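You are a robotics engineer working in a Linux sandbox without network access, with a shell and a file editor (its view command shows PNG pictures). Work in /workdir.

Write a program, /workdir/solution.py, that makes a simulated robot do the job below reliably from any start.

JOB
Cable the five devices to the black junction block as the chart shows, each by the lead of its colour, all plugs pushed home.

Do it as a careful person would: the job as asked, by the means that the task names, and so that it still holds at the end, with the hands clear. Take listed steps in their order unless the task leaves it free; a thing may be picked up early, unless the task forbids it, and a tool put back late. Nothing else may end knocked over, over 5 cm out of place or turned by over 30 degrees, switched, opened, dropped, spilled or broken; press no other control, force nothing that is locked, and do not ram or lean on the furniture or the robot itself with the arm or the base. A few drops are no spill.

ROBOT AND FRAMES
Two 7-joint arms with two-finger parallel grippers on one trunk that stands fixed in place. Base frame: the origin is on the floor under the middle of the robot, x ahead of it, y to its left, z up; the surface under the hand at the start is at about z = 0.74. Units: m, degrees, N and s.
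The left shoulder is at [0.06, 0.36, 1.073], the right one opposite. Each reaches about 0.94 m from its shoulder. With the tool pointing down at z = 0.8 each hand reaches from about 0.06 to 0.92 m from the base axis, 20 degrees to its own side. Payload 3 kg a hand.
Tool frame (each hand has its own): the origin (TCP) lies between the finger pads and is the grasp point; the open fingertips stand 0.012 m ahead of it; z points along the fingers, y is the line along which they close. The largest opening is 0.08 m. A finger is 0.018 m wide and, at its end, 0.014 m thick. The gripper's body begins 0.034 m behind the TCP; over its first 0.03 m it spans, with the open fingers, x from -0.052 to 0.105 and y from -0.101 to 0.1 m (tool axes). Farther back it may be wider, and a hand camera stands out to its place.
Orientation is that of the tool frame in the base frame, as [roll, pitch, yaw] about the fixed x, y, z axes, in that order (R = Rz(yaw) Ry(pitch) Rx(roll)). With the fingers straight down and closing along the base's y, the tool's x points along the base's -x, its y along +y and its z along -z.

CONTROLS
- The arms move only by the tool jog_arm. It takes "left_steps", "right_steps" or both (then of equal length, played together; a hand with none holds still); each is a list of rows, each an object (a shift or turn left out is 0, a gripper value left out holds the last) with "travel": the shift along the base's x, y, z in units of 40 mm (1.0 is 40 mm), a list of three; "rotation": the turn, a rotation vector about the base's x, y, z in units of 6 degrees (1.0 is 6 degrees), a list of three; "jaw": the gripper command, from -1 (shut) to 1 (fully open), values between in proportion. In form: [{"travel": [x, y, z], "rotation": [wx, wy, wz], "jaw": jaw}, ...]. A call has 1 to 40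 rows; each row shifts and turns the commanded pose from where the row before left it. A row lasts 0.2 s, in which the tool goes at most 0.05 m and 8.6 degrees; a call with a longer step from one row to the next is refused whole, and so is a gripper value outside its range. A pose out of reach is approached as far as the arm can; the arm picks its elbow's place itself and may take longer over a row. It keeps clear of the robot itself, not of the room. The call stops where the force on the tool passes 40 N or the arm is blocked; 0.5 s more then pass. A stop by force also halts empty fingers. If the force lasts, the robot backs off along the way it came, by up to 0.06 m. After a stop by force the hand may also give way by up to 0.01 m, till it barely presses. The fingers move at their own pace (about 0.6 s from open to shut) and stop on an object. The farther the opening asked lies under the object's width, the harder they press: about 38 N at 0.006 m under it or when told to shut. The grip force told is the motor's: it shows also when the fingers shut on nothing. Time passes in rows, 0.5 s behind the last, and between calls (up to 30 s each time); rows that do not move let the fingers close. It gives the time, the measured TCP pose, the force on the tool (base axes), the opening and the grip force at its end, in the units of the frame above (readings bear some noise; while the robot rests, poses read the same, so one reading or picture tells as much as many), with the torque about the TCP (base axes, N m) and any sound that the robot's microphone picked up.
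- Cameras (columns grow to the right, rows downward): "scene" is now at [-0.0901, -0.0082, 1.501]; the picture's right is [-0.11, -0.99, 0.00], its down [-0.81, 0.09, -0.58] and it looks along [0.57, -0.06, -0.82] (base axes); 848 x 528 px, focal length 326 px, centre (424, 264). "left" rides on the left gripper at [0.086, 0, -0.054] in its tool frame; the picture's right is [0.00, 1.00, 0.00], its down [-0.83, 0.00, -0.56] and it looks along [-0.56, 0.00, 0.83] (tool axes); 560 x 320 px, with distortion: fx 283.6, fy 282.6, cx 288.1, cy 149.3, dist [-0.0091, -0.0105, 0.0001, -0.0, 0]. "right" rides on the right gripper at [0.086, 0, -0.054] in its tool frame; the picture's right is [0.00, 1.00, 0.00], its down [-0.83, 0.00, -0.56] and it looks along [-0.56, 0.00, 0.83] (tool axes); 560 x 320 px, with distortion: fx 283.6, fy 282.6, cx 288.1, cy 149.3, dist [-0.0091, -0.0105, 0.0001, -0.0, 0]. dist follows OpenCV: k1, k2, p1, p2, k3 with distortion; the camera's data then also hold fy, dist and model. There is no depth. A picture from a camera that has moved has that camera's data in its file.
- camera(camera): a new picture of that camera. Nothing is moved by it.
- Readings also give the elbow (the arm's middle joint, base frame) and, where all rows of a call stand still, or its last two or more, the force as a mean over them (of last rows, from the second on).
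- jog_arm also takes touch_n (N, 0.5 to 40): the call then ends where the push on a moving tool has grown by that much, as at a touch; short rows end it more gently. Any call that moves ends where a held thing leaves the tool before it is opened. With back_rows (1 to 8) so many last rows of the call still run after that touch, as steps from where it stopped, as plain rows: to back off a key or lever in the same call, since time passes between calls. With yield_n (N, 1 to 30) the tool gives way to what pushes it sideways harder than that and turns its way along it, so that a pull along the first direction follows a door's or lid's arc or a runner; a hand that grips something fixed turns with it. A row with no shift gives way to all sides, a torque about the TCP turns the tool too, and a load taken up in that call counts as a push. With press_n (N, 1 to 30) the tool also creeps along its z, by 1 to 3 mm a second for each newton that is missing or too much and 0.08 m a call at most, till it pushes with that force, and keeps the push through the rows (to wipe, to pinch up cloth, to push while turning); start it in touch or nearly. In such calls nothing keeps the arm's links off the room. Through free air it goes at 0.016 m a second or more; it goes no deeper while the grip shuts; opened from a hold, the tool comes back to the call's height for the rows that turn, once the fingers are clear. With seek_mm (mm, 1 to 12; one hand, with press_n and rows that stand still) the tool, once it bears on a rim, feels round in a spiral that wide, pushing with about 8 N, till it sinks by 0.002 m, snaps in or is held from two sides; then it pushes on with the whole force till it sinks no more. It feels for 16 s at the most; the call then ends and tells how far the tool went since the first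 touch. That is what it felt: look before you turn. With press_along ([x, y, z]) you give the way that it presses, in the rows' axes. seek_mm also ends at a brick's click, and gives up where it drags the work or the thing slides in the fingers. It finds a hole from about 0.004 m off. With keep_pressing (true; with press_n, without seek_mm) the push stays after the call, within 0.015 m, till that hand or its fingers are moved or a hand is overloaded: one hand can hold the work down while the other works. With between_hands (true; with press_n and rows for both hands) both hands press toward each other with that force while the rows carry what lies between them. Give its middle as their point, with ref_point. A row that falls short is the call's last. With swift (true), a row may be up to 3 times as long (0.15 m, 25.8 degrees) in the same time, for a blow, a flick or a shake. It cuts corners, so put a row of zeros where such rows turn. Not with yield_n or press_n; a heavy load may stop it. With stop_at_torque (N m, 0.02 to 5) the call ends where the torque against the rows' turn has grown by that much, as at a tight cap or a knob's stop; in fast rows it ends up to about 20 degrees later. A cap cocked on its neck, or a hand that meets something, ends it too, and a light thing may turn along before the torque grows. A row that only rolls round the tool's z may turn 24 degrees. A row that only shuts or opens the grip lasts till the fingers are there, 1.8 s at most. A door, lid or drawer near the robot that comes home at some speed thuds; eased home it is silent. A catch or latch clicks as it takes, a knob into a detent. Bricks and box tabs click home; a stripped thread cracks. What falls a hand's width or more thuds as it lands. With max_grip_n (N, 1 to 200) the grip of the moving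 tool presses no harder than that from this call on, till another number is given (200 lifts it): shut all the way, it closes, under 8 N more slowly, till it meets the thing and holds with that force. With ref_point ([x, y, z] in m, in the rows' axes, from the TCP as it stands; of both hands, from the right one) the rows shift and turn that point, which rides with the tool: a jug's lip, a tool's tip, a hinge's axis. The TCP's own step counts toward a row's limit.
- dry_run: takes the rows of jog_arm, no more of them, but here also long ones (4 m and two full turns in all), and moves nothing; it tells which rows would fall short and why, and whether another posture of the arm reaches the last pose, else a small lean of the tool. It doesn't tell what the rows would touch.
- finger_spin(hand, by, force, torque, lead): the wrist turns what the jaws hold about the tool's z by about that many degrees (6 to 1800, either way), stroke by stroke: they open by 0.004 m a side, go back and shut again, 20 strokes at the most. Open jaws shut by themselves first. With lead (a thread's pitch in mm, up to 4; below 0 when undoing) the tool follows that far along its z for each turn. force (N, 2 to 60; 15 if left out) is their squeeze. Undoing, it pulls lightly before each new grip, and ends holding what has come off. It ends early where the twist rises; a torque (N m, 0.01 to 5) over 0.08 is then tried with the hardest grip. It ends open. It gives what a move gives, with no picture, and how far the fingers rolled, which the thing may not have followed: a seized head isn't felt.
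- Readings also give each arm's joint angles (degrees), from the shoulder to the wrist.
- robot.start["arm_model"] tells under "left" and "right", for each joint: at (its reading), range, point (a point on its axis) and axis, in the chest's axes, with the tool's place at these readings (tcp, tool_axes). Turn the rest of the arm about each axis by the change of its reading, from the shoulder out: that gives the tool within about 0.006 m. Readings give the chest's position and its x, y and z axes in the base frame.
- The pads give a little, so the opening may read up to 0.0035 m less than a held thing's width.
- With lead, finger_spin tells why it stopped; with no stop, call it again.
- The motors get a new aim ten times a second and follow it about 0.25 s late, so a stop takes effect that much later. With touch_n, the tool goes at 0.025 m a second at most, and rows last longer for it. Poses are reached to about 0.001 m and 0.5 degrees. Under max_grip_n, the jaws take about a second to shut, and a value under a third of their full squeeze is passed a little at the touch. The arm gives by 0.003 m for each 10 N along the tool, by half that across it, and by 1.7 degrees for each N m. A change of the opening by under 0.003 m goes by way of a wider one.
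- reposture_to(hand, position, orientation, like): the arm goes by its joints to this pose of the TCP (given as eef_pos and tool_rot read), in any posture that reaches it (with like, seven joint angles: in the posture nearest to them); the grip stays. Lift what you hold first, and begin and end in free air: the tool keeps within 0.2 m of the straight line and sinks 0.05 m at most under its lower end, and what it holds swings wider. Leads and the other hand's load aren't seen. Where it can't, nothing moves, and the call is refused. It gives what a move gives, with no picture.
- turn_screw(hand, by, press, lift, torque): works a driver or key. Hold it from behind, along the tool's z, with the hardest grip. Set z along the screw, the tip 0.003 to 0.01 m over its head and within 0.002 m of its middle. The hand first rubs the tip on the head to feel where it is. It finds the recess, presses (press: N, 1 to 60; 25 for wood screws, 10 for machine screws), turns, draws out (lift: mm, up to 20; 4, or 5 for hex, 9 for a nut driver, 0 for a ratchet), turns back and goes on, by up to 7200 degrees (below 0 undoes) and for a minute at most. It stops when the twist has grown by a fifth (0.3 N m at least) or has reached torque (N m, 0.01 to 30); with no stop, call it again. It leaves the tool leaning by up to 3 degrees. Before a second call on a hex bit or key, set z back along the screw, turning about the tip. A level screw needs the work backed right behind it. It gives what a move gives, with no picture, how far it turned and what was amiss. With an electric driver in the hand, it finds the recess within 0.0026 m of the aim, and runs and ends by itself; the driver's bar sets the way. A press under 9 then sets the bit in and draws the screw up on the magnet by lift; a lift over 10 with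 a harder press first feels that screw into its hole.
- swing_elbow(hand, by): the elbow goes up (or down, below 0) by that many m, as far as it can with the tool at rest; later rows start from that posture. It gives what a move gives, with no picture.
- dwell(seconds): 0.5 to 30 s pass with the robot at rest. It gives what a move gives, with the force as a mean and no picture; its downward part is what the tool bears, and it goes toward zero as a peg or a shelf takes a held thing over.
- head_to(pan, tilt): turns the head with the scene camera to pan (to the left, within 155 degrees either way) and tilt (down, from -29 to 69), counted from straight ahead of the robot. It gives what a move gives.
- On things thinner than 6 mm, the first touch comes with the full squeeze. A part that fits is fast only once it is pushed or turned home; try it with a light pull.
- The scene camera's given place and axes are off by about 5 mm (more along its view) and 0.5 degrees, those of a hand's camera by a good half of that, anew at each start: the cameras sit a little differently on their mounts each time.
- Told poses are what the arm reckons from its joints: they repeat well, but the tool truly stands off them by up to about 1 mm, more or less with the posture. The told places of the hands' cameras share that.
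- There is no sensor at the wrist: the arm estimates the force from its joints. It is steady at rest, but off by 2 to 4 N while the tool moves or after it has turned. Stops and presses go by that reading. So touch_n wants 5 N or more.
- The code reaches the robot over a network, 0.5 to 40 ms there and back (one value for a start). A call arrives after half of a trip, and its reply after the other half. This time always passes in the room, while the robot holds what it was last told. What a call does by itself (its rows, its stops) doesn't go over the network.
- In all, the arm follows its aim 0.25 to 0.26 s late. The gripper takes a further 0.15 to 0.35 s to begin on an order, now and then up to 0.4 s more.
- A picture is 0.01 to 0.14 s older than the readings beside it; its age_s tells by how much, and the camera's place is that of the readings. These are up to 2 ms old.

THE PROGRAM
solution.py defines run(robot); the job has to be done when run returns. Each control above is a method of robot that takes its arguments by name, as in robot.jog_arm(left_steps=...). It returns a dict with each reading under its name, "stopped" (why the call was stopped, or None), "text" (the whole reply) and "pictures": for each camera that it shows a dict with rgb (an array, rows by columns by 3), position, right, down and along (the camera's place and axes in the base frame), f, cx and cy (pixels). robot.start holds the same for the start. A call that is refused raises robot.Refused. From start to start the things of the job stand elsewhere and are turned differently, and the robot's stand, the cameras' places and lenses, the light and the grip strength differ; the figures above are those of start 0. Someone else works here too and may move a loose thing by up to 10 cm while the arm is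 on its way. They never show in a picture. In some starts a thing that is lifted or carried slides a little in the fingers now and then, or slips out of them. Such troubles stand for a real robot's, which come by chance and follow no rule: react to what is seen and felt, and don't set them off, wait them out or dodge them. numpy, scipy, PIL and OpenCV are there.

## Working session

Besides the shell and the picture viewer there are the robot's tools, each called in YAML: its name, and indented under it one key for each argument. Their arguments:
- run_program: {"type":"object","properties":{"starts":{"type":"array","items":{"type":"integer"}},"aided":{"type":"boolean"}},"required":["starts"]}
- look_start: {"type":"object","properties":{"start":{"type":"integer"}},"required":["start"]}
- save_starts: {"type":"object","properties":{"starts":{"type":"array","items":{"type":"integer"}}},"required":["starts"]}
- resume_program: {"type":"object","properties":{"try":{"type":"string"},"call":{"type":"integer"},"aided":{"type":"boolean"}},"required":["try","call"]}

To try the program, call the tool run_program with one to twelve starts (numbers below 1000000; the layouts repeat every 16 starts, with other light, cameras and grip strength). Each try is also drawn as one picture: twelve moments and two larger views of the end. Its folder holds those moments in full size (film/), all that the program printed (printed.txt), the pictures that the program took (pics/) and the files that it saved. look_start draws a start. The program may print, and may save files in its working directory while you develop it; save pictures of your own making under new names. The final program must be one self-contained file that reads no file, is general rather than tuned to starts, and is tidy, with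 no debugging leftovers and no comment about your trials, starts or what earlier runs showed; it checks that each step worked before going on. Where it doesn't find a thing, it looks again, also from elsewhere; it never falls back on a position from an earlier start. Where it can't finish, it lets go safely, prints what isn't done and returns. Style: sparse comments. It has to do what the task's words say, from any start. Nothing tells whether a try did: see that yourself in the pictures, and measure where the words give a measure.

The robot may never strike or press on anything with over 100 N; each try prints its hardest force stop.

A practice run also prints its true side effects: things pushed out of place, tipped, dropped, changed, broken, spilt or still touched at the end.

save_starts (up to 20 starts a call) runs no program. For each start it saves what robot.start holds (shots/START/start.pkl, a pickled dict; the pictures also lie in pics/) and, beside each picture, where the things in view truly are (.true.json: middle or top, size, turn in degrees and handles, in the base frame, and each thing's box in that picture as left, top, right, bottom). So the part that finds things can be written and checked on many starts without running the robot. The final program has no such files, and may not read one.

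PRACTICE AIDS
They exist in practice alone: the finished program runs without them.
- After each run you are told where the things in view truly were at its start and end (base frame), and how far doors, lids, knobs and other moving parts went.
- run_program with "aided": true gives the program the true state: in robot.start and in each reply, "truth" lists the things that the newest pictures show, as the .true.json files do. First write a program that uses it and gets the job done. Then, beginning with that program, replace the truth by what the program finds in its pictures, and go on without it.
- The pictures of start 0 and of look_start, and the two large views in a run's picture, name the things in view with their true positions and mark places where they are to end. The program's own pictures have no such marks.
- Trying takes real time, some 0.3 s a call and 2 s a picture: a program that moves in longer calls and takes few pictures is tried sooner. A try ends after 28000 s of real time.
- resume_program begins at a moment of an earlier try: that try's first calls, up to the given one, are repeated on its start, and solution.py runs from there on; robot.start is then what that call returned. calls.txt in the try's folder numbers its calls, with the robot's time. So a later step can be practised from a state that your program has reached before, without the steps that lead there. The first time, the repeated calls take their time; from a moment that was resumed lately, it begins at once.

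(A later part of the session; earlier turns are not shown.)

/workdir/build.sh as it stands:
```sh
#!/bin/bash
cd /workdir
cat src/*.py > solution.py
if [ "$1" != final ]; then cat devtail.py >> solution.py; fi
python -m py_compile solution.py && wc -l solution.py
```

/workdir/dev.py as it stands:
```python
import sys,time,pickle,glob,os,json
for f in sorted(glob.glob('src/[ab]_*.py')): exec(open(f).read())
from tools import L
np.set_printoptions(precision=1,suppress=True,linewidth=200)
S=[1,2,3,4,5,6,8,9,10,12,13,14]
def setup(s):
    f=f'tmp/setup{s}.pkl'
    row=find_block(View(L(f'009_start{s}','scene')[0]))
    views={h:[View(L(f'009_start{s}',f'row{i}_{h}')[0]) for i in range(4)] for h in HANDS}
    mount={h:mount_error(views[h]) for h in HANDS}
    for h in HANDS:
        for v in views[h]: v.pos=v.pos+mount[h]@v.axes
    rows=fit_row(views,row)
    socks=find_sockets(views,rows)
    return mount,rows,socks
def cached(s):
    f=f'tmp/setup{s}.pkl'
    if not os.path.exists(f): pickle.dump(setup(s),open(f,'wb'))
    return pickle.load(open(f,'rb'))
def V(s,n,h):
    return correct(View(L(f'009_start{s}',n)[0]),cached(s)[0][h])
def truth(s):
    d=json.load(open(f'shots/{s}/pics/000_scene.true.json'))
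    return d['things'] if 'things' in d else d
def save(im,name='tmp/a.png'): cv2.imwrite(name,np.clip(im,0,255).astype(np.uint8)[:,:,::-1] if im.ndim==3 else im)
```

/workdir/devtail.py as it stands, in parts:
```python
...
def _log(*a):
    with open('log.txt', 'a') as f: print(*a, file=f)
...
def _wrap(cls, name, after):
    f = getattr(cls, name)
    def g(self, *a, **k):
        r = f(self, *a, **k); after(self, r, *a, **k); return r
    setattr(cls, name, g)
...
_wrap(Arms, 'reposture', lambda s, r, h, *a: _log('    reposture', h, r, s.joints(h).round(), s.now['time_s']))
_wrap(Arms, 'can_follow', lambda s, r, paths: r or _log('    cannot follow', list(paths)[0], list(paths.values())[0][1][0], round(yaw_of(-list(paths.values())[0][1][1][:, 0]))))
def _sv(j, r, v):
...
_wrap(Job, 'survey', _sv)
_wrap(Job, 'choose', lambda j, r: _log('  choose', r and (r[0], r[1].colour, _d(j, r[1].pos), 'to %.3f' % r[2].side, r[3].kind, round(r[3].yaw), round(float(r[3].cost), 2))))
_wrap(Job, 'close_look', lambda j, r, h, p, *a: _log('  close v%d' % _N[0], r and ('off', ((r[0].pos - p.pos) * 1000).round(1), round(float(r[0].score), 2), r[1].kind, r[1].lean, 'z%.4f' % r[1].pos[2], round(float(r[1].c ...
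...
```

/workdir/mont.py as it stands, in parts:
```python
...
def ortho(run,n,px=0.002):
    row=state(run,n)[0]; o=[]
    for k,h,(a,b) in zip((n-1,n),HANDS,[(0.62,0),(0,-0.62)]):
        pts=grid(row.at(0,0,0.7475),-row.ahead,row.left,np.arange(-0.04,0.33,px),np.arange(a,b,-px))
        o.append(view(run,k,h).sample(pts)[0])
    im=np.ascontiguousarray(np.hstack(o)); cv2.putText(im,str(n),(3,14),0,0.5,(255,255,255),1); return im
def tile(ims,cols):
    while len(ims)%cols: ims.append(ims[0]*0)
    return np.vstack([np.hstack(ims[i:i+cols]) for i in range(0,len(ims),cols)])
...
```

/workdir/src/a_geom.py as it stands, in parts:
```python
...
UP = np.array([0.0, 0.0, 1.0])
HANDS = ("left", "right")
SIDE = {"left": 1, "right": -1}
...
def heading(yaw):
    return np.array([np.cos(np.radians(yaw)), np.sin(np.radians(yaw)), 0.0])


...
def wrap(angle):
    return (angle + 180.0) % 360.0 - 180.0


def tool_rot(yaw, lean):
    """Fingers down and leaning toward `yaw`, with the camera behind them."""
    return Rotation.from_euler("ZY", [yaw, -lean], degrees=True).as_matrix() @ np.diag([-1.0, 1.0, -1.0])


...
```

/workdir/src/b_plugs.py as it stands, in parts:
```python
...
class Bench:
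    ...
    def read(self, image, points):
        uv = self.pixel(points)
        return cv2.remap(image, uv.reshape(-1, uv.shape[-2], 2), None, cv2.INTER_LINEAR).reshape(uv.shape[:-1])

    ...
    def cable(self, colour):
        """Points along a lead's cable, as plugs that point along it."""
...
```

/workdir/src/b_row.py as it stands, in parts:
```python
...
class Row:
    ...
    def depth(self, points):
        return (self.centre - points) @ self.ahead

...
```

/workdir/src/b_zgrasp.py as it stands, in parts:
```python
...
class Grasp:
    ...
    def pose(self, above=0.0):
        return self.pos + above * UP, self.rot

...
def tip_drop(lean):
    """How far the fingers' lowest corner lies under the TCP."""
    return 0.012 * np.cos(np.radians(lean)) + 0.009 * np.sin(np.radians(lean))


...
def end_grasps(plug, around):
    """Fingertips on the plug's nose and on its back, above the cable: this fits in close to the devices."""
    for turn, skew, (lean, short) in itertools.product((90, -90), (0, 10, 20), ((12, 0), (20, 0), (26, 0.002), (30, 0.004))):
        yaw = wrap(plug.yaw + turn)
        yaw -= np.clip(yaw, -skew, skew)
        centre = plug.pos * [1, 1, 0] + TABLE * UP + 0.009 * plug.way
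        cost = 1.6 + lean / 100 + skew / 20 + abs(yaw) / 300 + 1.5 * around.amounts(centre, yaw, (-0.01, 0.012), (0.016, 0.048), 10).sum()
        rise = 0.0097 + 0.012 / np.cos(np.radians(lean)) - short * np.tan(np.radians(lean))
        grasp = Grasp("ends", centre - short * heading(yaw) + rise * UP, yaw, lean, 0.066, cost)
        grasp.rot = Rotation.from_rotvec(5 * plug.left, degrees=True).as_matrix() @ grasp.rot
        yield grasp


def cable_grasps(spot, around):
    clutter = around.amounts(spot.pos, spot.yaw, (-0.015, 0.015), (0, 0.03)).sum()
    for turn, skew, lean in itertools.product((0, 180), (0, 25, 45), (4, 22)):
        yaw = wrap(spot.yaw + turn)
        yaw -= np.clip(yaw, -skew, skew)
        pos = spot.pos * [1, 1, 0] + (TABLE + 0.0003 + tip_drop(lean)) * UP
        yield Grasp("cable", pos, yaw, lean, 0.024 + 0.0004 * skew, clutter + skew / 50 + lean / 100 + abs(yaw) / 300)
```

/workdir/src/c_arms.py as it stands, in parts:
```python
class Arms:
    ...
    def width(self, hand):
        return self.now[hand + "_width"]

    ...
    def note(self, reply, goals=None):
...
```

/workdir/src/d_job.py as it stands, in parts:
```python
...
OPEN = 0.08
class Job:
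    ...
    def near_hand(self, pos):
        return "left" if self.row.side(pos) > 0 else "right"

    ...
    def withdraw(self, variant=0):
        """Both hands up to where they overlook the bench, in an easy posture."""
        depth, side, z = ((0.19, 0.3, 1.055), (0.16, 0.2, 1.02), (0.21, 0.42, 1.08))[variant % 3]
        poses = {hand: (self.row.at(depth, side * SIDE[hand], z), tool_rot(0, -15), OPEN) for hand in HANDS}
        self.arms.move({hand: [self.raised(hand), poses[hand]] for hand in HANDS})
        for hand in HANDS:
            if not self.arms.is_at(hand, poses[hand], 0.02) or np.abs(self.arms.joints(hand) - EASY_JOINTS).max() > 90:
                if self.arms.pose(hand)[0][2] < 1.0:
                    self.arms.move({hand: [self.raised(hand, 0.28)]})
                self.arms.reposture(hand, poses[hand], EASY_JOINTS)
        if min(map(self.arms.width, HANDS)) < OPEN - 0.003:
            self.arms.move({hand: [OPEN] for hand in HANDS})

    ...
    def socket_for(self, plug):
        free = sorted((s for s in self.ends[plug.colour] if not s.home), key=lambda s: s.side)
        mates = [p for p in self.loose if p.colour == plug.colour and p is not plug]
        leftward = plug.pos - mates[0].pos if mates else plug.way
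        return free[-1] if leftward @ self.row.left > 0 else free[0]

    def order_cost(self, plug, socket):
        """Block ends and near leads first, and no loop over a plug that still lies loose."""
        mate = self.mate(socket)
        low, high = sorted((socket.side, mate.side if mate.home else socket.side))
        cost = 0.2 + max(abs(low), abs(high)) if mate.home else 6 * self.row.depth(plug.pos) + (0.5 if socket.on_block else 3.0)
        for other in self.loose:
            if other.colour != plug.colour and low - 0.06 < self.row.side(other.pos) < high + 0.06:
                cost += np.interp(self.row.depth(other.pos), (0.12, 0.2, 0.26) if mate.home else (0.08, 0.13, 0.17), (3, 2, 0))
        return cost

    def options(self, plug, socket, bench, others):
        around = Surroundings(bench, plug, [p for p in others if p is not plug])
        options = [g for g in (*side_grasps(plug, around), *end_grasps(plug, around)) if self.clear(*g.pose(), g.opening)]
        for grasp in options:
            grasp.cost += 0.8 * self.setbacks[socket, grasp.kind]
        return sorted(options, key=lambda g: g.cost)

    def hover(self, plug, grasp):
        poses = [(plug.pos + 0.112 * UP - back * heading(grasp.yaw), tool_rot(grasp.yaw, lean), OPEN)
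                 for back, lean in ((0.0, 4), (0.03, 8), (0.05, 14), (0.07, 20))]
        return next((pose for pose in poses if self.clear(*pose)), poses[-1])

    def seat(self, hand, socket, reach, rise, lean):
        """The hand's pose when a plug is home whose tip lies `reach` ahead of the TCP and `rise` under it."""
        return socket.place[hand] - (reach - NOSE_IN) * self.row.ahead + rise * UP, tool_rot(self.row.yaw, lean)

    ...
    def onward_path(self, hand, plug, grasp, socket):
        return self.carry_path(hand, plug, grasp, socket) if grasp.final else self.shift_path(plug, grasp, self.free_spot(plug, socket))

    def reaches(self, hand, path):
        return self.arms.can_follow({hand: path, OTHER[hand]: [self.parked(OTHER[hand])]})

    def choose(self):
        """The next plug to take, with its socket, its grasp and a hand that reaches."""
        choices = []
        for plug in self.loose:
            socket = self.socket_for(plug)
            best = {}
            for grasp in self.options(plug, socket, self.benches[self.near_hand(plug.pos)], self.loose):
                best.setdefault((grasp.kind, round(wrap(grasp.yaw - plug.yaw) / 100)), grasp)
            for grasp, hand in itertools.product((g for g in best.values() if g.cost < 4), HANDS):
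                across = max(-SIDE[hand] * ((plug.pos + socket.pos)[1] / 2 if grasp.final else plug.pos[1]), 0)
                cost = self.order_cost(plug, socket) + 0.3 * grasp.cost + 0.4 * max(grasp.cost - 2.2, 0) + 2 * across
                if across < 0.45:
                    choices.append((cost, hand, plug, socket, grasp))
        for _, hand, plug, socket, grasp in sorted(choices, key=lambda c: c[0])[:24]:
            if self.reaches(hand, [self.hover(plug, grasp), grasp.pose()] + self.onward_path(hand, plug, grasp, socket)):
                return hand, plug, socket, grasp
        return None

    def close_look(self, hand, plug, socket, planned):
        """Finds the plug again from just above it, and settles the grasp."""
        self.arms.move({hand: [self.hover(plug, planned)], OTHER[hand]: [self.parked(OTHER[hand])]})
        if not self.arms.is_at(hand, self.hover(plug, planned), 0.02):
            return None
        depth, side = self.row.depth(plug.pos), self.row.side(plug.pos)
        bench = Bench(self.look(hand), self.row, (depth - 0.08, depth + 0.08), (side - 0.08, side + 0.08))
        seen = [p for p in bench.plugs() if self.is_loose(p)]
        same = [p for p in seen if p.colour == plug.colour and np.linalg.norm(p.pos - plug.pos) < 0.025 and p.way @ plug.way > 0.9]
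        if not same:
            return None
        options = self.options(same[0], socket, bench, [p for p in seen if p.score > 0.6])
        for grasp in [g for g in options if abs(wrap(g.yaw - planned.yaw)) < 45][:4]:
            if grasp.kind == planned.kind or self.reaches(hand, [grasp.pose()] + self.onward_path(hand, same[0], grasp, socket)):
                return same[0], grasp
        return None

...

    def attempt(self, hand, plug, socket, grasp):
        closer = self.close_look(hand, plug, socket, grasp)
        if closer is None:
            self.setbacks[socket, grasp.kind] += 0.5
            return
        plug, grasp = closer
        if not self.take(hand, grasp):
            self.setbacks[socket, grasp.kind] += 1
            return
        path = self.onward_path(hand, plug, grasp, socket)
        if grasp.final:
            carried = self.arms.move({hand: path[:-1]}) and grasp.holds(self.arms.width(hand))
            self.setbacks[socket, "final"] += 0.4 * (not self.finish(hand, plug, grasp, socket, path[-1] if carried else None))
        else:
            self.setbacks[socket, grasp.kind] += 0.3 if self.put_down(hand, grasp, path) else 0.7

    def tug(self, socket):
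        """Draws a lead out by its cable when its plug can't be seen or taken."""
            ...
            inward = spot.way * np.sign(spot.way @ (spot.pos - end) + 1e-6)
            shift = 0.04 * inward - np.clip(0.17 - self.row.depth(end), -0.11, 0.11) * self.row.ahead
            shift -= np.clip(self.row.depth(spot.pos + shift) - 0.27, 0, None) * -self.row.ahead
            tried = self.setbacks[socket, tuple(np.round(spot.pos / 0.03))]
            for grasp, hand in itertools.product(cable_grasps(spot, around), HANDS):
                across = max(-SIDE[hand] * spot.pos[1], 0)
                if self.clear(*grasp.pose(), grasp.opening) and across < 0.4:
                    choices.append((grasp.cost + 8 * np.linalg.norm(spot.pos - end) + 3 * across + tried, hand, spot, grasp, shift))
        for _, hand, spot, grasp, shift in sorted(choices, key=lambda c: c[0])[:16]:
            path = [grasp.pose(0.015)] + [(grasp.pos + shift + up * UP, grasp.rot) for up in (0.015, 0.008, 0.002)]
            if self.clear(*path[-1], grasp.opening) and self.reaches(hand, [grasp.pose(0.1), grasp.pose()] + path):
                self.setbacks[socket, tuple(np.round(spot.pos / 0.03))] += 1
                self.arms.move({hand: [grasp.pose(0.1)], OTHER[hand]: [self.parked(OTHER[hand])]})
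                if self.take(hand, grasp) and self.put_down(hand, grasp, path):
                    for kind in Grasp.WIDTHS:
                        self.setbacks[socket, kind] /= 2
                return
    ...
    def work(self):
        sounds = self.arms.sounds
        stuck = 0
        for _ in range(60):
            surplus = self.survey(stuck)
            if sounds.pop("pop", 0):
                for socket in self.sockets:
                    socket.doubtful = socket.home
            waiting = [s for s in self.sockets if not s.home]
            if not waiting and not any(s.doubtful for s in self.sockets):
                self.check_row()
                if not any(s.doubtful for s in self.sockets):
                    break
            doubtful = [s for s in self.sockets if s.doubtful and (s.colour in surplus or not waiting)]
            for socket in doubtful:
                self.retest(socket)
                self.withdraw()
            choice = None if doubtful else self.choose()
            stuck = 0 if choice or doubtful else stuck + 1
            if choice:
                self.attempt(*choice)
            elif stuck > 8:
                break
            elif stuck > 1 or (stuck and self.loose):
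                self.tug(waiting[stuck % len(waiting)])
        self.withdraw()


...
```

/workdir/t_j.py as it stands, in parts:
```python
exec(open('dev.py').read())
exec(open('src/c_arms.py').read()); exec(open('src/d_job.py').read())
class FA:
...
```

```bash
cd /workdir && python - <<'E'
p='src/b_zgrasp.py'; s=open(p).read()
s=s.replace('''((12, 0), (20, 0), (26, 0.002), (30, 0.004))):''','''((12, 0), (20, 0), (26, 0.002), (30, 0.004), (-25, 0))):''')
s=s.replace('''cost = 1.6 + lean / 100 + skew / 20''','''cost = 1.6 + abs(lean - 10) / 100 + skew / 20''')
s=s.replace('''(0, 25, 45), (4, 22)):''','''(0, 25, 45), (4, 22, -22)):''')
s=s.replace('''clutter + skew / 50 + lean / 100 + abs(yaw) / 300''','''clutter + skew / 50 + abs(lean - 4) / 100 + abs(yaw) / 300''')
s=s.replace('''0.009 * np.sin(np.radians(lean))''','''0.009 * np.sin(np.radians(abs(lean)))''')
open(p,'w').write(s)
p='src/d_job.py'; s=open(p).read()
s=s.replace('''        """Block ends and near leads first, and no loop over a plug that still lies loose."""
        mate = self.mate(socket)
''','''        """Plugs close to the devices first, then block ends and near leads; no loop over a plug that still lies loose."""
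        if self.row.depth(plug.pos) < 0.055:
            return 4 * self.row.depth(plug.pos) - 0.6
        mate = self.mate(socket)
''')
s=s.replace('''        poses = [(plug.pos + 0.112 * UP - back * heading(grasp.yaw), tool_rot(grasp.yaw, lean), OPEN)
                 for back, lean in ((0.0, 4), (0.03, 8), (0.05, 14), (0.07, 20))]
''','''        poses = [(plug.pos + 0.112 * UP - back * heading(grasp.yaw), tool_rot(grasp.yaw, lean), OPEN)
                 for back, lean in ((0.0, min(grasp.lean, 4)), (0.03, 8), (0.05, 14), (0.07, 20))]
''')
old=s[s.index('    def choose(self):'):s.index('    def close_look(')]
new='''    def choose(self):
        """The next plug to take, with its socket, a hand that reaches and its grasp. No grasp stands for a tug at its cable."""
        choices = []
        for plug in self.loose:
            socket = self.socket_for(plug)
            order, best = self.order_cost(plug, socket), {}
            for grasp in self.options(plug, socket, self.benches[self.near_hand(plug.pos)], self.loose):
                best.setdefault((grasp.kind, grasp.lean < 0, round(wrap(grasp.yaw - plug.yaw) / 100)), grasp)
            for grasp, hand in itertools.product((g for g in best.values() if g.cost < 4), HANDS):
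                across = max(-SIDE[hand] * ((plug.pos + socket.pos)[1] / 2 if grasp.final else plug.pos[1]), 0)
                if across < 0.45:
                    choices.append((order + 0.3 * grasp.cost + 0.4 * max(grasp.cost - 2.2, 0) + 2 * across, hand, plug, socket, grasp))
            choices.append((order + 1.7 + self.setbacks[socket, "tug"], None, plug, socket, None))
        for _, hand, plug, socket, grasp in sorted(choices, key=lambda c: c[0]):
            if not grasp or self.reaches(hand, [self.hover(plug, grasp), grasp.pose()] + self.onward_path(hand, plug, grasp, socket)):
                return hand, plug, socket, grasp
        return None

'''
s=s.replace(old,new)
s=s.replace('''        for grasp in [g for g in options if abs(wrap(g.yaw - planned.yaw)) < 45][:4]:''','''        for grasp in [g for g in options if abs(wrap(g.yaw - planned.yaw)) < 45 and g.lean * planned.lean > 0][:4]:''')
s=s.replace('''    def attempt(self, hand, plug, socket, grasp):
        closer =''','''    def attempt(self, hand, plug, socket, grasp):
        if grasp is None:
            return self.tug(socket)
        closer =''')
s=s.replace('''        mate = self.mate(socket)
        plug = next((p for p in self.loose''','''        mate = self.mate(socket)
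        self.setbacks[socket, "tug"] += 0.7
        plug = next((p for p in self.loose''')
s=s.replace('''            elif stuck > 1 or (stuck and self.loose):''','''            elif stuck > 1:''')
s=s.replace('''sorted(choices, key=lambda c: c[0])[:16]:''','''sorted(choices, key=lambda c: c[0])[:60]:''')
open(p,'w').write(s)
p='devtail.py'; s=open(p).read()
s=s.replace("r[3].kind, round(r[3].yaw), round(float(r[3].cost), 2))))","r[3] and (r[3].kind, round(r[3].yaw), r[3].lean, round(float(r[3].cost), 2)))))")
s+='''
_PH = Job.push_home
def _push(self, hand, seat):
    steps = []; note = self.arms.note
    def spy(reply, goals=None):
        r = note(reply, goals)
        steps.append('      ~ %s F%s w%.4f %s %s' % (((self.arms.pose(hand)[0] - seat[0]) * 1000).round(1), np.round(reply[hand + '_wrist_force']), self.arms.width(hand), reply.get('heard'), str(reply['stopped'])[28:150]))
        return r
    self.arms.note = spy
    start = ((self.arms.pose(hand)[0] - seat[0]) * 1000).round(1)
    r = _PH(self, hand, seat)
    del self.arms.note
    if len(steps) > 1 and not getattr(self, '_re', 0): _log('      from', start, '\\n' + '\\n'.join(steps))
    return r
Job.push_home = _push
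_RT = Job.retest
def _rt(self, s):
    self._re = 1; _RT(self, s); self._re = 0
Job.retest = _rt
_wrap(Arms, 'call', lambda s, r, name, **k: 'passed its limit' in str(r.get('stopped')) and _log('    FORCE', name, {a: b for a, b in k.items() if 'steps' not in a}, r['stopped'][:60], r['time_s']))
'''
open(p,'w').write(s)
E
cat > lg.sh <<'E'
#!/bin/bash
# lg.sh RUN : one line per action
python - "$@" <<'P'
import sys,re
for run in sys.argv[1:]:
    print('==',run); out=[]; cf=0
    for l in open(f'/workdir/runs/{run}/log.txt'):
        l=re.sub(r'\s+',' ',l.replace("'",'').replace('array','')).strip()
        m=re.match(r'T(\d+) survey v(\d+)',l)
        if m: out.append(f'\nv{m[2]}'); continue
        if l.startswith('cannot follow'): cf+=1; continue
        if l.startswith('choose'):
            m=re.match(r'choose \((\w+), (\w+), d(\S+) u(\S+), to (\S+), (.*)\)',l)
            out.append((f'[cf{cf}]' if cf else '')+(f'{m[1][0]} {m[2][:2]}({float(m[3])*1000:.0f},{float(m[4])*1000:.0f})>{float(m[5])*1000:.0f} {m[6].replace(", ",",")}' if m else 'NONE')); cf=0; continue
        if l.startswith('close'):
            if 'None' in l: out.append('CLOSE-NONE')
            else:
                m=re.search(r'\]\), ([\d.]+), (\w+), (\S+),',l); out.append(f'{m[2][0]}{m[1][1:]}')
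            continue
        if l.startswith('take True') or l.startswith('reposture') and 'True' in l or l.startswith('layout True'): continue
        if l.startswith('push True'): out.append('OK'); continue
        if l.startswith('put True'): out.append('put'); continue
        if re.match(r'move \[\w+\] \{step: 0.00[38], touch_n',l) or l.startswith('move [left, right] {} SHORT None None'): continue
        if l.startswith('~'): out.append('\n     '+l[:120]); continue
        out.append('|'+l[:125])
    print(' '.join(out))
P
E
./build.sh
```

```text
1094 solution.py
```

run_program:
  starts: [0,3,4,6,7,8]

```text
start 0: the program ran to its end; ended at 271 s after 184 calls; force stops 0; side effects: none; picture: runs/015_start0/film.png
truly, at the start (base frame, m): orange lead middle [0.429, 0.075, 0.743]; orange plug middle [0.422, 0.347, 0.747], turned -179.0 degrees; orange plug middle [0.435, -0.197, 0.747], turned -179.0 degrees; green lead middle [0.309, -0.09, 0.743]; green plug middle [0.297, 0.182, 0.747], turned -177.0 degrees; green plug middle [0.322, -0.361, 0.747], turned -177.0 degrees; purple lead middle [0.377, 0.017, 0.743]; purple plug middle [0.376, 0.289, 0.747], turned -180.0 degrees; purple plug middle [0.379, -0.255, 0.747], turned -180.0 degrees; yellow lead middle [0.485, 0.113, 0.743]; yellow plug middle [0.495, 0.384, 0.747], turned 178.0 degrees; yellow plug middle [0.474, -0.159, 0.747], turned 178.0 degrees; black lead middle [0.34, 0.029, 0.743]; black plug middle [0.341, 0.301, 0.747], turned 180.0 degrees; black plug middle [0.34, -0.243, 0.747], turned 180.0 degrees; cabling chart middle [0.809, 0.095, 0.918], turned -83.0 degrees
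truly, at the end (base frame, m): orange lead middle [0.423, 0.234, 0.76]; orange plug middle [0.537, 0.4, 0.783], turned 90.0 degrees; orange plug middle [0.537, 0.146, 0.782], turned -90.0 degrees; green lead middle [0.421, 0.13, 0.767]; green plug middle [0.537, 0.29, 0.782], turned 90.0 degrees; green plug middle [0.537, 0.054, 0.782], turned -90.0 degrees; purple lead middle [0.41, 0.05, 0.759]; purple plug middle [0.537, 0.192, 0.782], turned 90.0 degrees; purple plug middle [0.537, -0.09, 0.782], turned -90.0 degrees; yellow lead middle [0.42, -0.028, 0.757]; yellow plug middle [0.537, 0.1, 0.782], turned 90.0 degrees; yellow plug middle [0.537, -0.2, 0.781], turned -90.0 degrees; black lead middle [0.423, -0.132, 0.761]; black plug middle [0.537, 0.007, 0.783], turned 91.0 degrees; black plug middle [0.537, -0.31, 0.781], turned -89.0 degrees
time 270.8 home 10 cpu 23

start 3: the program ran to its end; ended at 377 s after 250 calls; force stops 0; side effects: none; picture: runs/015_start3/film.png
truly, at the start (base frame, m): orange lead middle [0.464, 0.106, 0.745]; orange plug middle [0.498, 0.373, 0.748], turned 171.0 degrees; orange plug middle [0.5, -0.156, 0.748], turned -158.0 degrees; green lead middle [0.335, -0.075, 0.743]; green plug middle [0.313, 0.196, 0.747], turned -175.0 degrees; green plug middle [0.358, -0.346, 0.747], turned -175.0 degrees; purple lead middle [0.463, -0.046, 0.743]; purple plug middle [0.515, 0.221, 0.748], turned 169.0 degrees; purple plug middle [0.411, -0.313, 0.748], turned 168.0 degrees; yellow lead middle [0.47, 0.011, 0.745]; yellow plug middle [0.452, 0.281, 0.748], turned -179.0 degrees; yellow plug middle [0.526, -0.253, 0.748], turned -162.0 degrees; black lead middle [0.363, 0.125, 0.745]; black plug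 middle [0.322, 0.394, 0.747], turned -175.0 degrees; black plug middle [0.429, -0.138, 0.747], turned -166.0 degrees; cabling chart middle [0.813, -0.038, 0.918], turned -99.0 degrees
truly, at the end (base frame, m): orange lead middle [0.405, 0.274, 0.761]; orange plug middle [0.537, 0.4, 0.783], turned 90.0 degrees; orange plug middle [0.537, 0.146, 0.782], turned -90.0 degrees; green lead middle [0.403, 0.171, 0.761]; green plug middle [0.537, 0.29, 0.782], turned 90.0 degrees; green plug middle [0.537, 0.054, 0.782], turned -90.0 degrees; purple lead middle [0.41, 0.048, 0.757]; purple plug middle [0.537, 0.192, 0.782], turned 90.0 degrees; purple plug middle [0.537, -0.09, 0.782], turned -90.0 degrees; yellow lead middle [0.413, -0.053, 0.758]; yellow plug middle [0.537, 0.1, 0.782], turned 90.0 degrees; yellow plug middle [0.537, -0.2, 0.782], turned -90.0 degrees; black lead middle [0.418, -0.147, 0.759]; black plug middle [0.537, 0.008, 0.782], turned 90.0 degrees; black plug middle [0.537, -0.31, 0.782], turned -89.0 degrees
time 376.5 home 10 cpu 33

start 4: the program ran to its end; ended at 331 s after 228 calls; force stops 0; side effects: none; picture: runs/015_start4/film.png
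truly, at the start (base frame, m): orange lead middle [0.593, 0.141, 0.743]; orange plug middle [0.567, 0.412, 0.747], turned -177.0 degrees; orange plug middle [0.607, -0.13, 0.747], turned -174.0 degrees; green lead middle [0.389, -0.019, 0.743]; green plug middle [0.385, 0.253, 0.747], turned -179.0 degrees; green plug middle [0.394, -0.291, 0.747], turned -179.0 degrees; purple lead middle [0.509, 0.081, 0.744]; purple plug middle [0.592, 0.335, 0.748], turned 160.0 degrees; purple plug middle [0.486, -0.186, 0.747], turned -179.0 degrees; yellow lead middle [0.557, 0.049, 0.743]; yellow plug middle [0.538, 0.32, 0.747], turned 176.0 degrees; yellow plug middle [0.578, -0.223, 0.747], turned -177.0 degrees; black lead middle [0.463, -0.002, 0.743]; black plug middle [0.477, 0.27, 0.747], turned 177.0 degrees; black plug middle [0.449, -0.273, 0.747], turned 177.0 degrees; cabling chart middle [0.9, -0.04, 0.918], turned -99.0 degrees
truly, at the end (base frame, m): orange lead middle [0.552, 0.161, 0.761]; orange plug middle [0.637, 0.349, 0.782], turned 91.0 degrees; orange plug middle [0.637, 0.094, 0.782], turned -85.0 degrees; green lead middle [0.503, 0.113, 0.763]; green plug middle [0.637, 0.24, 0.781], turned 90.0 degrees; green plug middle [0.637, 0.004, 0.782], turned -90.0 degrees; purple lead middle [0.507, -0.002, 0.762]; purple plug middle [0.636, 0.141, 0.782], turned 93.0 degrees; purple plug middle [0.637, -0.14, 0.782], turned -90.0 degrees; yellow lead middle [0.517, -0.089, 0.762]; yellow plug middle [0.637, 0.05, 0.782], turned 89.0 degrees; yellow plug middle [0.637, -0.25, 0.782], turned -90.0 degrees; black lead middle [0.564, -0.144, 0.775]; black plug middle [0.637, -0.042, 0.782], turned 89.0 degrees; black plug middle [0.637, -0.359,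 0.782], turned -92.0 degrees
time 331.1 home 10 cpu 32

start 6: the program ran to its end; ended at 364 s after 248 calls; force stops 0; side effects: none; picture: runs/015_start6/film.png
truly, at the start (base frame, m): orange lead middle [0.515, -0.053, 0.743]; orange plug middle [0.5, 0.218, 0.747], turned 178.0 degrees; orange plug middle [0.527, -0.325, 0.747], turned 179.0 degrees; green lead middle [0.368, -0.156, 0.743]; green plug middle [0.302, 0.106, 0.747], turned -176.0 degrees; green plug middle [0.43, -0.419, 0.747], turned -168.0 degrees; purple lead middle [0.497, -0.202, 0.744]; purple plug middle [0.53, 0.068, 0.747], turned 164.0 degrees; purple plug middle [0.492, -0.474, 0.747], turned 180.0 degrees; yellow lead middle [0.467, -0.115, 0.743]; yellow plug middle [0.46, 0.157, 0.747], turned -179.0 degrees; yellow plug middle [0.475, -0.387, 0.747], turned -179.0 degrees; black lead middle [0.351, 0.029, 0.745]; black plug middle [0.335, 0.299, 0.747], turned -177.0 degrees; black plug middle [0.323, -0.239, 0.747], turned 170.0 degrees; cabling chart middle [0.772, -0.145, 0.918], turned -94.0 degrees
truly, at the end (base frame, m): orange lead middle [0.443, 0.058, 0.764]; orange plug middle [0.536, 0.247, 0.782], turned 96.0 degrees; orange plug middle [0.536, -0.005, 0.783], turned -87.0 degrees; green lead middle [0.429, 0.05, 0.775]; green plug middle [0.537, 0.14, 0.782], turned 90.0 degrees; green plug middle [0.535, -0.095, 0.781], turned -92.0 degrees; purple lead middle [0.423, -0.127, 0.763]; purple plug middle [0.537, 0.041, 0.782], turned 92.0 degrees; purple plug middle [0.537, -0.24, 0.782], turned -90.0 degrees; yellow lead middle [0.415, -0.192, 0.758]; yellow plug middle [0.537, -0.05, 0.782], turned 89.0 degrees; yellow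 plug middle [0.537, -0.35, 0.782], turned -90.0 degrees; black lead middle [0.414, -0.299, 0.763]; black plug middle [0.537, -0.142, 0.781], turned 87.0 degrees; black plug middle [0.537, -0.46, 0.783], turned 98.0 degrees
time 364.0 home 10 cpu 34

start 7: the program ran to its end; ended at 368 s after 243 calls; force stops 0; side effects: none; picture: runs/015_start7/film.png
truly, at the start (base frame, m): orange lead middle [0.445, 0.068, 0.743]; orange plug middle [0.448, 0.34, 0.747], turned 179.0 degrees; orange plug middle [0.441, -0.204, 0.747], turned 179.0 degrees; green lead middle [0.291, -0.063, 0.743]; green plug middle [0.295, 0.209, 0.747], turned 179.0 degrees; green plug middle [0.288, -0.335, 0.747], turned 179.0 degrees; purple lead middle [0.389, -0.14, 0.743]; purple plug middle [0.365, 0.131, 0.747], turned -175.0 degrees; purple plug middle [0.412, -0.411, 0.747], turned -175.0 degrees; yellow lead middle [0.503, -0.15, 0.743]; yellow plug middle [0.513, 0.122, 0.747], turned 178.0 degrees; yellow plug middle [0.493, -0.421, 0.747], turned 178.0 degrees; black lead middle [0.348, 0.094, 0.743]; black plug middle [0.368, 0.365, 0.747], turned 176.0 degrees; black plug middle [0.327, -0.177, 0.747], turned 176.0 degrees; cabling chart middle [0.806, -0.113, 0.918], turned -93.0 degrees
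truly, at the end (base frame, m): orange lead middle [0.413, 0.153, 0.758]; orange plug middle [0.537, 0.3, 0.782], turned 90.0 degrees; orange plug middle [0.537, 0.046, 0.782], turned -90.0 degrees; green lead middle [0.403, 0.071, 0.76]; green plug middle [0.537, 0.19, 0.782], turned 90.0 degrees; green plug middle [0.537, -0.046, 0.782], turned -90.0 degrees; purple lead middle [0.417, -0.072, 0.759]; purple plug middle [0.537, 0.092, 0.782], turned 90.0 degrees; purple plug middle [0.537, -0.19, 0.782], turned -90.0 degrees; yellow lead middle [0.432, -0.124, 0.758]; yellow plug middle [0.537, 0.0, 0.782], turned 89.0 degrees; yellow plug middle [0.537, -0.3, 0.782], turned -90.0 degrees; black lead middle [0.417, -0.25, 0.76]; black plug middle [0.537, -0.092, 0.783], turned 90.0 degrees; black plug middle [0.537, -0.41, 0.782], turned -90.0 degrees
time 368.0 home 10 cpu 27

start 8: the program ran to its end; ended at 319 s after 222 calls; force stops 0; side effects: none; picture: runs/015_start8/film.png
truly, at the start (base frame, m): orange lead middle [0.471, 0.007, 0.744]; orange plug middle [0.451, 0.277, 0.747], turned -178.0 degrees; orange plug middle [0.475, -0.265, 0.747], turned 180.0 degrees; green lead middle [0.297, -0.179, 0.743]; green plug middle [0.279, 0.093, 0.747], turned -176.0 degrees; green plug middle [0.315, -0.45, 0.747], turned -176.0 degrees; purple lead middle [0.344, -0.149, 0.743]; purple plug middle [0.318, 0.122, 0.747], turned -174.0 degrees; purple plug middle [0.371, -0.42, 0.747], turned -174.0 degrees; yellow lead middle [0.524, 0.012, 0.743]; yellow plug middle [0.517, 0.284, 0.747], turned -179.0 degrees; yellow plug middle [0.53, -0.26, 0.747], turned -179.0 degrees; black lead middle [0.457, -0.078, 0.743]; black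 plug middle [0.396, 0.184, 0.747], turned -171.0 degrees; black plug middle [0.519, -0.34, 0.747], turned -179.0 degrees; cabling chart middle [0.817, -0.09, 0.918], turned -99.0 degrees
truly, at the end (base frame, m): orange lead middle [0.466, 0.049, 0.771]; orange plug middle [0.537, 0.249, 0.782], turned 93.0 degrees; orange plug middle [0.537, -0.005, 0.782], turned -89.0 degrees; green lead middle [0.403, 0.019, 0.761]; green plug middle [0.537, 0.14, 0.782], turned 90.0 degrees; green plug middle [0.537, -0.096, 0.782], turned -90.0 degrees; purple lead middle [0.409, -0.097, 0.76]; purple plug middle [0.537, 0.042, 0.782], turned 90.0 degrees; purple plug middle [0.537, -0.24, 0.782], turned -90.0 degrees; yellow lead middle [0.43, -0.173, 0.759]; yellow plug middle [0.537, -0.05, 0.782], turned 90.0 degrees; yellow plug middle [0.537, -0.35, 0.782], turned -90.0 degrees; black lead middle [0.452, -0.248, 0.766]; black plug middle [0.537, -0.141, 0.782], turned 88.0 degrees; black plug middle [0.536, -0.458, 0.781], turned -95.0 degrees
time 318.9 home 10 cpu 31
```

```bash
cd /workdir; ./lg.sh $(cd runs; ls -d 015_*)
```

```text
== 015_start0

v9 r or(120,-292)>45 (final,-89,20,0.0) f.86 OK 
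v12 l ye(57,276)>-1 (ends,-3,12,1.63) e.86 put 
v15 l ye(135,356)>-1 (final,89,20,0.0) f.79 OK 
v18 r gr(234,-454)>-47 (final,-88,20,0.0) f.86 OK 
v21 l pu(209,177)>91 (ends,-11,12,2.53) e.8 put |move [left] {} SHORT None None [(([0.384, 0.321, 0.907]), ([ -63., 13., 73., 140., 164., -33., -166.]))] 
v24 l pu(161,172)>91 (final,78,20,0.0) f.78 OK 
v27 r pu(174,-355)>-192 (final,-83,20,0.0) f.85 OK 
v30 [cf1]l or(166,365)>300 (final,84,20,0.0) f.8 OK 
v33 [cf1]l bl(221,194)>-93 (final,83,20,0.26) f.66 OK 
v36 [cf1]r ye(67,-341)>-302 (final,-32,20,0.6) f.85 OK 
v39 [cf1]r bl(209,-402)>-413 (final,-67,20,0.0) f.74 OK 
v42 [cf4]r gr(251,204)>189 (final,72,20,0.0) f.7 OK 
v45 |check_row v51 []
== 015_start3

v9 l pu(41,116)>91 (ends,-10,20,1.73) e.81 |move [left] {step: 0.03} SHORT None None put 
v12 r ye(30,-349)>-301 (ends,9,26,2.29) e.77 |take False w 0.0216 z0.7639 
v15 r ye(26,-364)>-301 (ends,7,26,3.58) e.72 put |move [left, right] {} SHORT None stopped in row 3 (right hand): the arm was blocked (arm near the robots body); the commanded 
v18 l ye(110,34)>-1 (final,103,20,0.3) f.83 OK 
v21 l pu(88,93)>91 (ends,8,12,1.89) e.87 put 
v24 l pu(132,99)>91 (final,94,20,0.0) f.83 OK 
v27 r or(120,-274)>45 (final,-55,20,0.6) f.84 OK 
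v30 l or(34,295)>300 (final,13,20,0.08) f.61 OK 
v33 r gr(198,-441)>-47 (final,-85,20,0.0) f.82 |move [right] {} SHORT None None [(([ 0.356, -0.34 , 0.844]), ([ 4., -9., -2., 172., -33., 19., 119.]))] |move [right] {} SHORT None None [(([ 0.356, -0.339, 0.829]), ([-34., -7., 39., 172., -31., 15., 120.]))] |take False w None z0.8290 
v36 l bl(233,289)>-93 (final,94,20,0.0) f.72 OK 
v39 r gr(200,-442)>-47 (final,-85,20,0.8) f.84 OK 
v42 [cf2]l gr(246,200)>190 (side,-138,4,1.6) s.85 put 
v45 l gr(181,203)>190 (final,40,20,0.0) f.75 OK 
v48 r pu(140,-383)>-192 (side,-98,4,2.58) s.64 put 
v51 r ye(99,-348)>-301 (final,-57,20,0.0) f.76 |push False [-2.1 -0.8 -0.4] w 0.014 None stopped in row 5 (right hand): it sank and bears again, or is held fro [ 41. 28. -29 |from [-19.8 1.2 0.7] 
     ~ [-8.2 -0.1 -0.2] F[-3. -0. 1.] w0.0140 None ): the force on the tool changed by as much as was asked; the commanded po 
     ~ [-13.9 0.9 0.6] F[ 0. -0. -0.] w0.0140 None 
     ~ [-2.2 -0.1 1.6] F[-4. -0. -0.] w0.0140 None ): it sank and bears again, or is held from two sides; the commanded pose  
     ~ [-14.7 0.3 0.4] F[-0. 0. 0.] w0.0140 None 
     ~ [-2.1 -0.8 -0.4] F[ 1. 1. -1.] w0.0140 None ): it sank and bears again, or is held from two sides; the commanded pose  put 
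v54 r pu(133,-303)>-192 (final,-56,20,0.0) f.84 OK 
v57 r ye(143,-406)>-301 (final,-59,20,0.32) f.84 OK 
v60 r bl(166,-345)>-412 (final,-50,20,0.0) f.76 OK 
v63 |check_row v69 []
== 015_start4

v9 r or(48,-177)>43 (ends,4,12,1.63) e.82 put 
v12 l ye(116,260)>-3 (final,87,20,0.0) f.84 OK 
v15 r ye(51,-342)>-302 (ends,-15,12,1.67) e.82 put 
v18 l pu(61,270)>89 (ends,-14,12,1.67) e.87 put 
v21 l pu(130,286)>89 (final,87,20,0.0) f.85 OK 
v24 r ye(15,-375)>-302 (ends,0,30,3.04) e.76 |move [right] {step: 0.03} SHORT None stopped in row 3 (right hand): the held thing left the tool; the commanded pose is now t |put False d0.132 u-0.412 z0.7727 
v27 r ye(23,-383)>-302 (ends,4,26,3.57) e.74 |take False w None z0.7733 
v30 N ye(23,-383)>-302 None put |tugged yellow -0.302 
v32 r ye(39,-301)>-302 (final,-13,20,0.3) f.77 OK 
v35 l bl(178,211)>-94 (final,86,20,0.0) f.78 OK 
v38 r or(174,-178)>43 (side,-89,4,1.3) s.82 put 
v41 r or(131,-171)>43 (final,-88,20,0.0) f.83 OK 
v44 l or(72,399)>298 (final,37,20,0.6) f.82 OK 
v47 r pu(191,-266)>-192 (final,-102,20,0.0) f.82 OK 
v50 r bl(243,-233)>-413 (final,-94,20,0.0) f.8 OK 
v53 r gr(271,-336)>-48 (final,-82,20,0.0) f.82 OK 
v56 l gr(273,232)>187 (final,63,20,0.0) f.82 OK |from [-19.2 0.8 0.1] 
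     ~ [-9.8 0. -0.4] F[-4. 1. 2.] w0.0137 None : the force on the tool changed by as much as was asked; the commanded pose n 
     ~ [-14.2 0.1 0.8] F[1. 0. 0.] w0.0137 None 
     ~ [-0.1 -0.3 -1.7] F[-3. -2. -1.] w0.0137 snap : it sank and bears again, or is held from two sides; the commanded pose  
v59 |check_row v65 []
== 015_start6

v9 r or(27,-269)>44 (ends,-2,26,1.77) e.78 |move [right] {step: 0.03} SHORT None None put 
v12 l or(53,249)>297 (ends,4,12,1.63) e.87 put 
v15 l pu(20,108)>89 (ends,0,26,2.76) e.78 put 
v18 r gr(125,-364)>-48 (final,-78,20,0.0) f.86 OK 
v21 r pu(54,-376)>-191 (ends,5,12,1.64) e.87 put 
v24 l pu(154,143)>89 (final,102,20,0.0) f.84 OK 
v27 r pu(115,-383)>-191 (final,-98,20,0.0) f.84 OK 
v30 r or(94,-242)>44 (final,-54,20,0.3) f.85 OK 
v33 l ye(91,196)>-2 (ends,1,12,1.62) e.87 put 
v36 l ye(132,196)>-2 (final,93,20,0.0) f.84 OK 
v39 r ye(89,-371)>-302 (final,-57,20,0.38) f.86 OK 
v42 l or(152,281)>297 (final,64,20,0.0) f.85 OK 
v45 l bl(233,335)>-94 (final,83,20,0.0) f.75 OK |from [-18.5 0.1 0.2] 
     ~ [-10.3 0.5 -0.3] F[-1. 0. 0.] w0.0137 None : the force on the tool changed by as much as was asked; the commanded pose 
     ~ [-14.3 -0.2 0.9] F[ 0. -0. 0.] w0.0137 None 
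     ~ [ 1. -0.3 -3.4] F[-1. 0. 1.] w0.0137 snap : it sank and bears again, or is held from two sides; the commanded pose is  
v48 r bl(220,-272)>-411 (final,-37,20,0.0) f.67 OK 
v51 NONE 
v53 NONE put |tugged green 0.187 
v55 NONE |take False w 0.0 z0.7571 |tugged green 0.187 
v57 NONE put |tugged green 0.187 
v59 r gr(184,-255)>187 (final,-59,20,0.3) f.81 OK 
v62 |check_row v68 []
== 015_start7

v9 l ye(43,119)>1 (ends,-2,20,1.71) e.87 put 
v12 r or(115,-198)>47 (final,-92,20,0.0) f.84 OK 
v15 l bl(188,362)>-91 (final,86,20,0.0) f.72 OK 
v18 l pu(191,129)>93 (final,96,20,0.3) f.82 OK 
v21 r pu(149,-371)>-190 (final,-87,20,0.0) f.86 OK 
v24 l ye(184,172)>1 (final,105,20,0.3) f.85 OK 
v27 r ye(43,-376)>-300 (ends,-1,20,1.7) e.88 put 
v30 l or(69,414)>301 (side,65,4,1.28) s.85 put 
v33 l or(134,431)>301 (final,84,20,0.0) f.86 OK 
v36 r ye(129,-382)>-300 (final,-104,20,0.0) f.84 OK 
v39 r bl(215,-340)>-410 (final,-57,20,0.0) f.75 OK 
v42 [cf2]l gr(271,-328)>-45 (final,-82,20,0.0) f.86 OK 
v45 l gr(234,223)>191 (final,48,20,0.0) f.8 |move [left] {} SHORT None None [(([0.319, 0.221, 0.835]), ([ 22., -7., 3., 173., -48., 16., 119.]))] |move [left] {} SHORT None None [(([0.32 , 0.221, 0.832]), ([ 7., -7., 19., 172., -46., 15., 118.]))] |take False w None z0.8320 
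v48 l gr(233,222)>191 (final,47,20,0.8) f.78 |move [left] {} SHORT None None [(([0.319, 0.221, 0.836]), ([ 26., -7., -2., 173., -48., 16., 119.]))] |move [left] {} SHORT None None [(([0.32 , 0.221, 0.832]), ([ 12., -6., 13., 172., -48., 15., 120.]))] |take False w None z0.8322 
v51 l gr(233,222)>191 (side,47,4,1.0) s.79 put 
v54 l gr(183,285)>191 (side,48,4,1.24) s.78 put 
v57 l gr(183,286)>191 (side,48,4,1.48) s.78 put 
v60 l gr(183,284)>191 (final,48,20,1.6) f.79 OK 
v63 |check_row v69 []
== 015_start8

v9 r ye(25,-211)>-307 (ends,0,26,1.76) e.77 |move [right] {step: 0.03} SHORT None None put 
v12 r bl(37,-291)>-417 (ends,2,20,1.71) e.5 |take False w 0.0 z0.7622 
v15 l ye(38,280)>-8 (ends,-4,20,1.71) e.75 |move [left] {step: 0.03} SHORT None None put 
v18 r bl(28,-287)>-417 (ends,9,26,2.59) e.58 |take False w 0.0 z0.7620 
v21 N bl(19,-272)>-417 None put |tugged black -0.417 
v23 l bl(178,250)>-100 (final,60,20,0.0) CLOSE-NONE 
v26 l bl(178,250)>-100 (final,60,20,0.4) f.55 OK 
v29 r bl(48,-166)>-417 (final,0,20,0.6) f.68 OK 
v32 l ye(94,221)>-8 (ends,-8,12,1.92) e.82 put 
v35 l ye(157,226)>-8 (final,89,20,0.0) f.8 OK 
v38 r or(185,-281)>37 (final,-95,20,0.3) f.81 OK 
v41 r ye(119,-309)>-307 (final,-97,20,0.3) f.86 OK 
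v44 l or(145,244)>291 (final,69,20,0.0) f.78 OK 
v47 r gr(242,-406)>-54 (final,-86,20,1.32) f.86 OK 
v50 l gr(290,165)>181 (final,50,20,0.0) f.67 OK 
v53 l pu(241,153)>83 (final,95,20,0.0) f.82 OK 
v56 r pu(204,-360)>-197 (final,-92,20,0.0) f.86 OK 
v59 |check_row v65 []
```

```bash
cd /workdir && grep survey runs/015_start6/log.txt | cut -c1-200 | tail -9; python - <<'E'
exec(open('mont.py').read().split("if __name__")[0])
save(tile([ortho('015_start6',n,0.0016) for n in (9,18,21,36,45,51,59,62)]+[ortho('015_start4',59,0.0016),ortho('015_start8',59,0.0016)],2))
E
```

```text
T228 survey v42 or(152,281,64|0.88) bl(243,-194,-90|0.90) bl(234,334,81|0.87)
T244 survey v45 bl(241,-194,-89|0.90) bl(233,335,83|0.88)
T274 survey v48 bl(220,-272,-37|0.85)
T289 survey v51 
T292 survey v53 
T309 survey v55 
T322 survey v57 
T338 survey v59 gr(184,-255,-59|0.87)
T356 survey v62 
```

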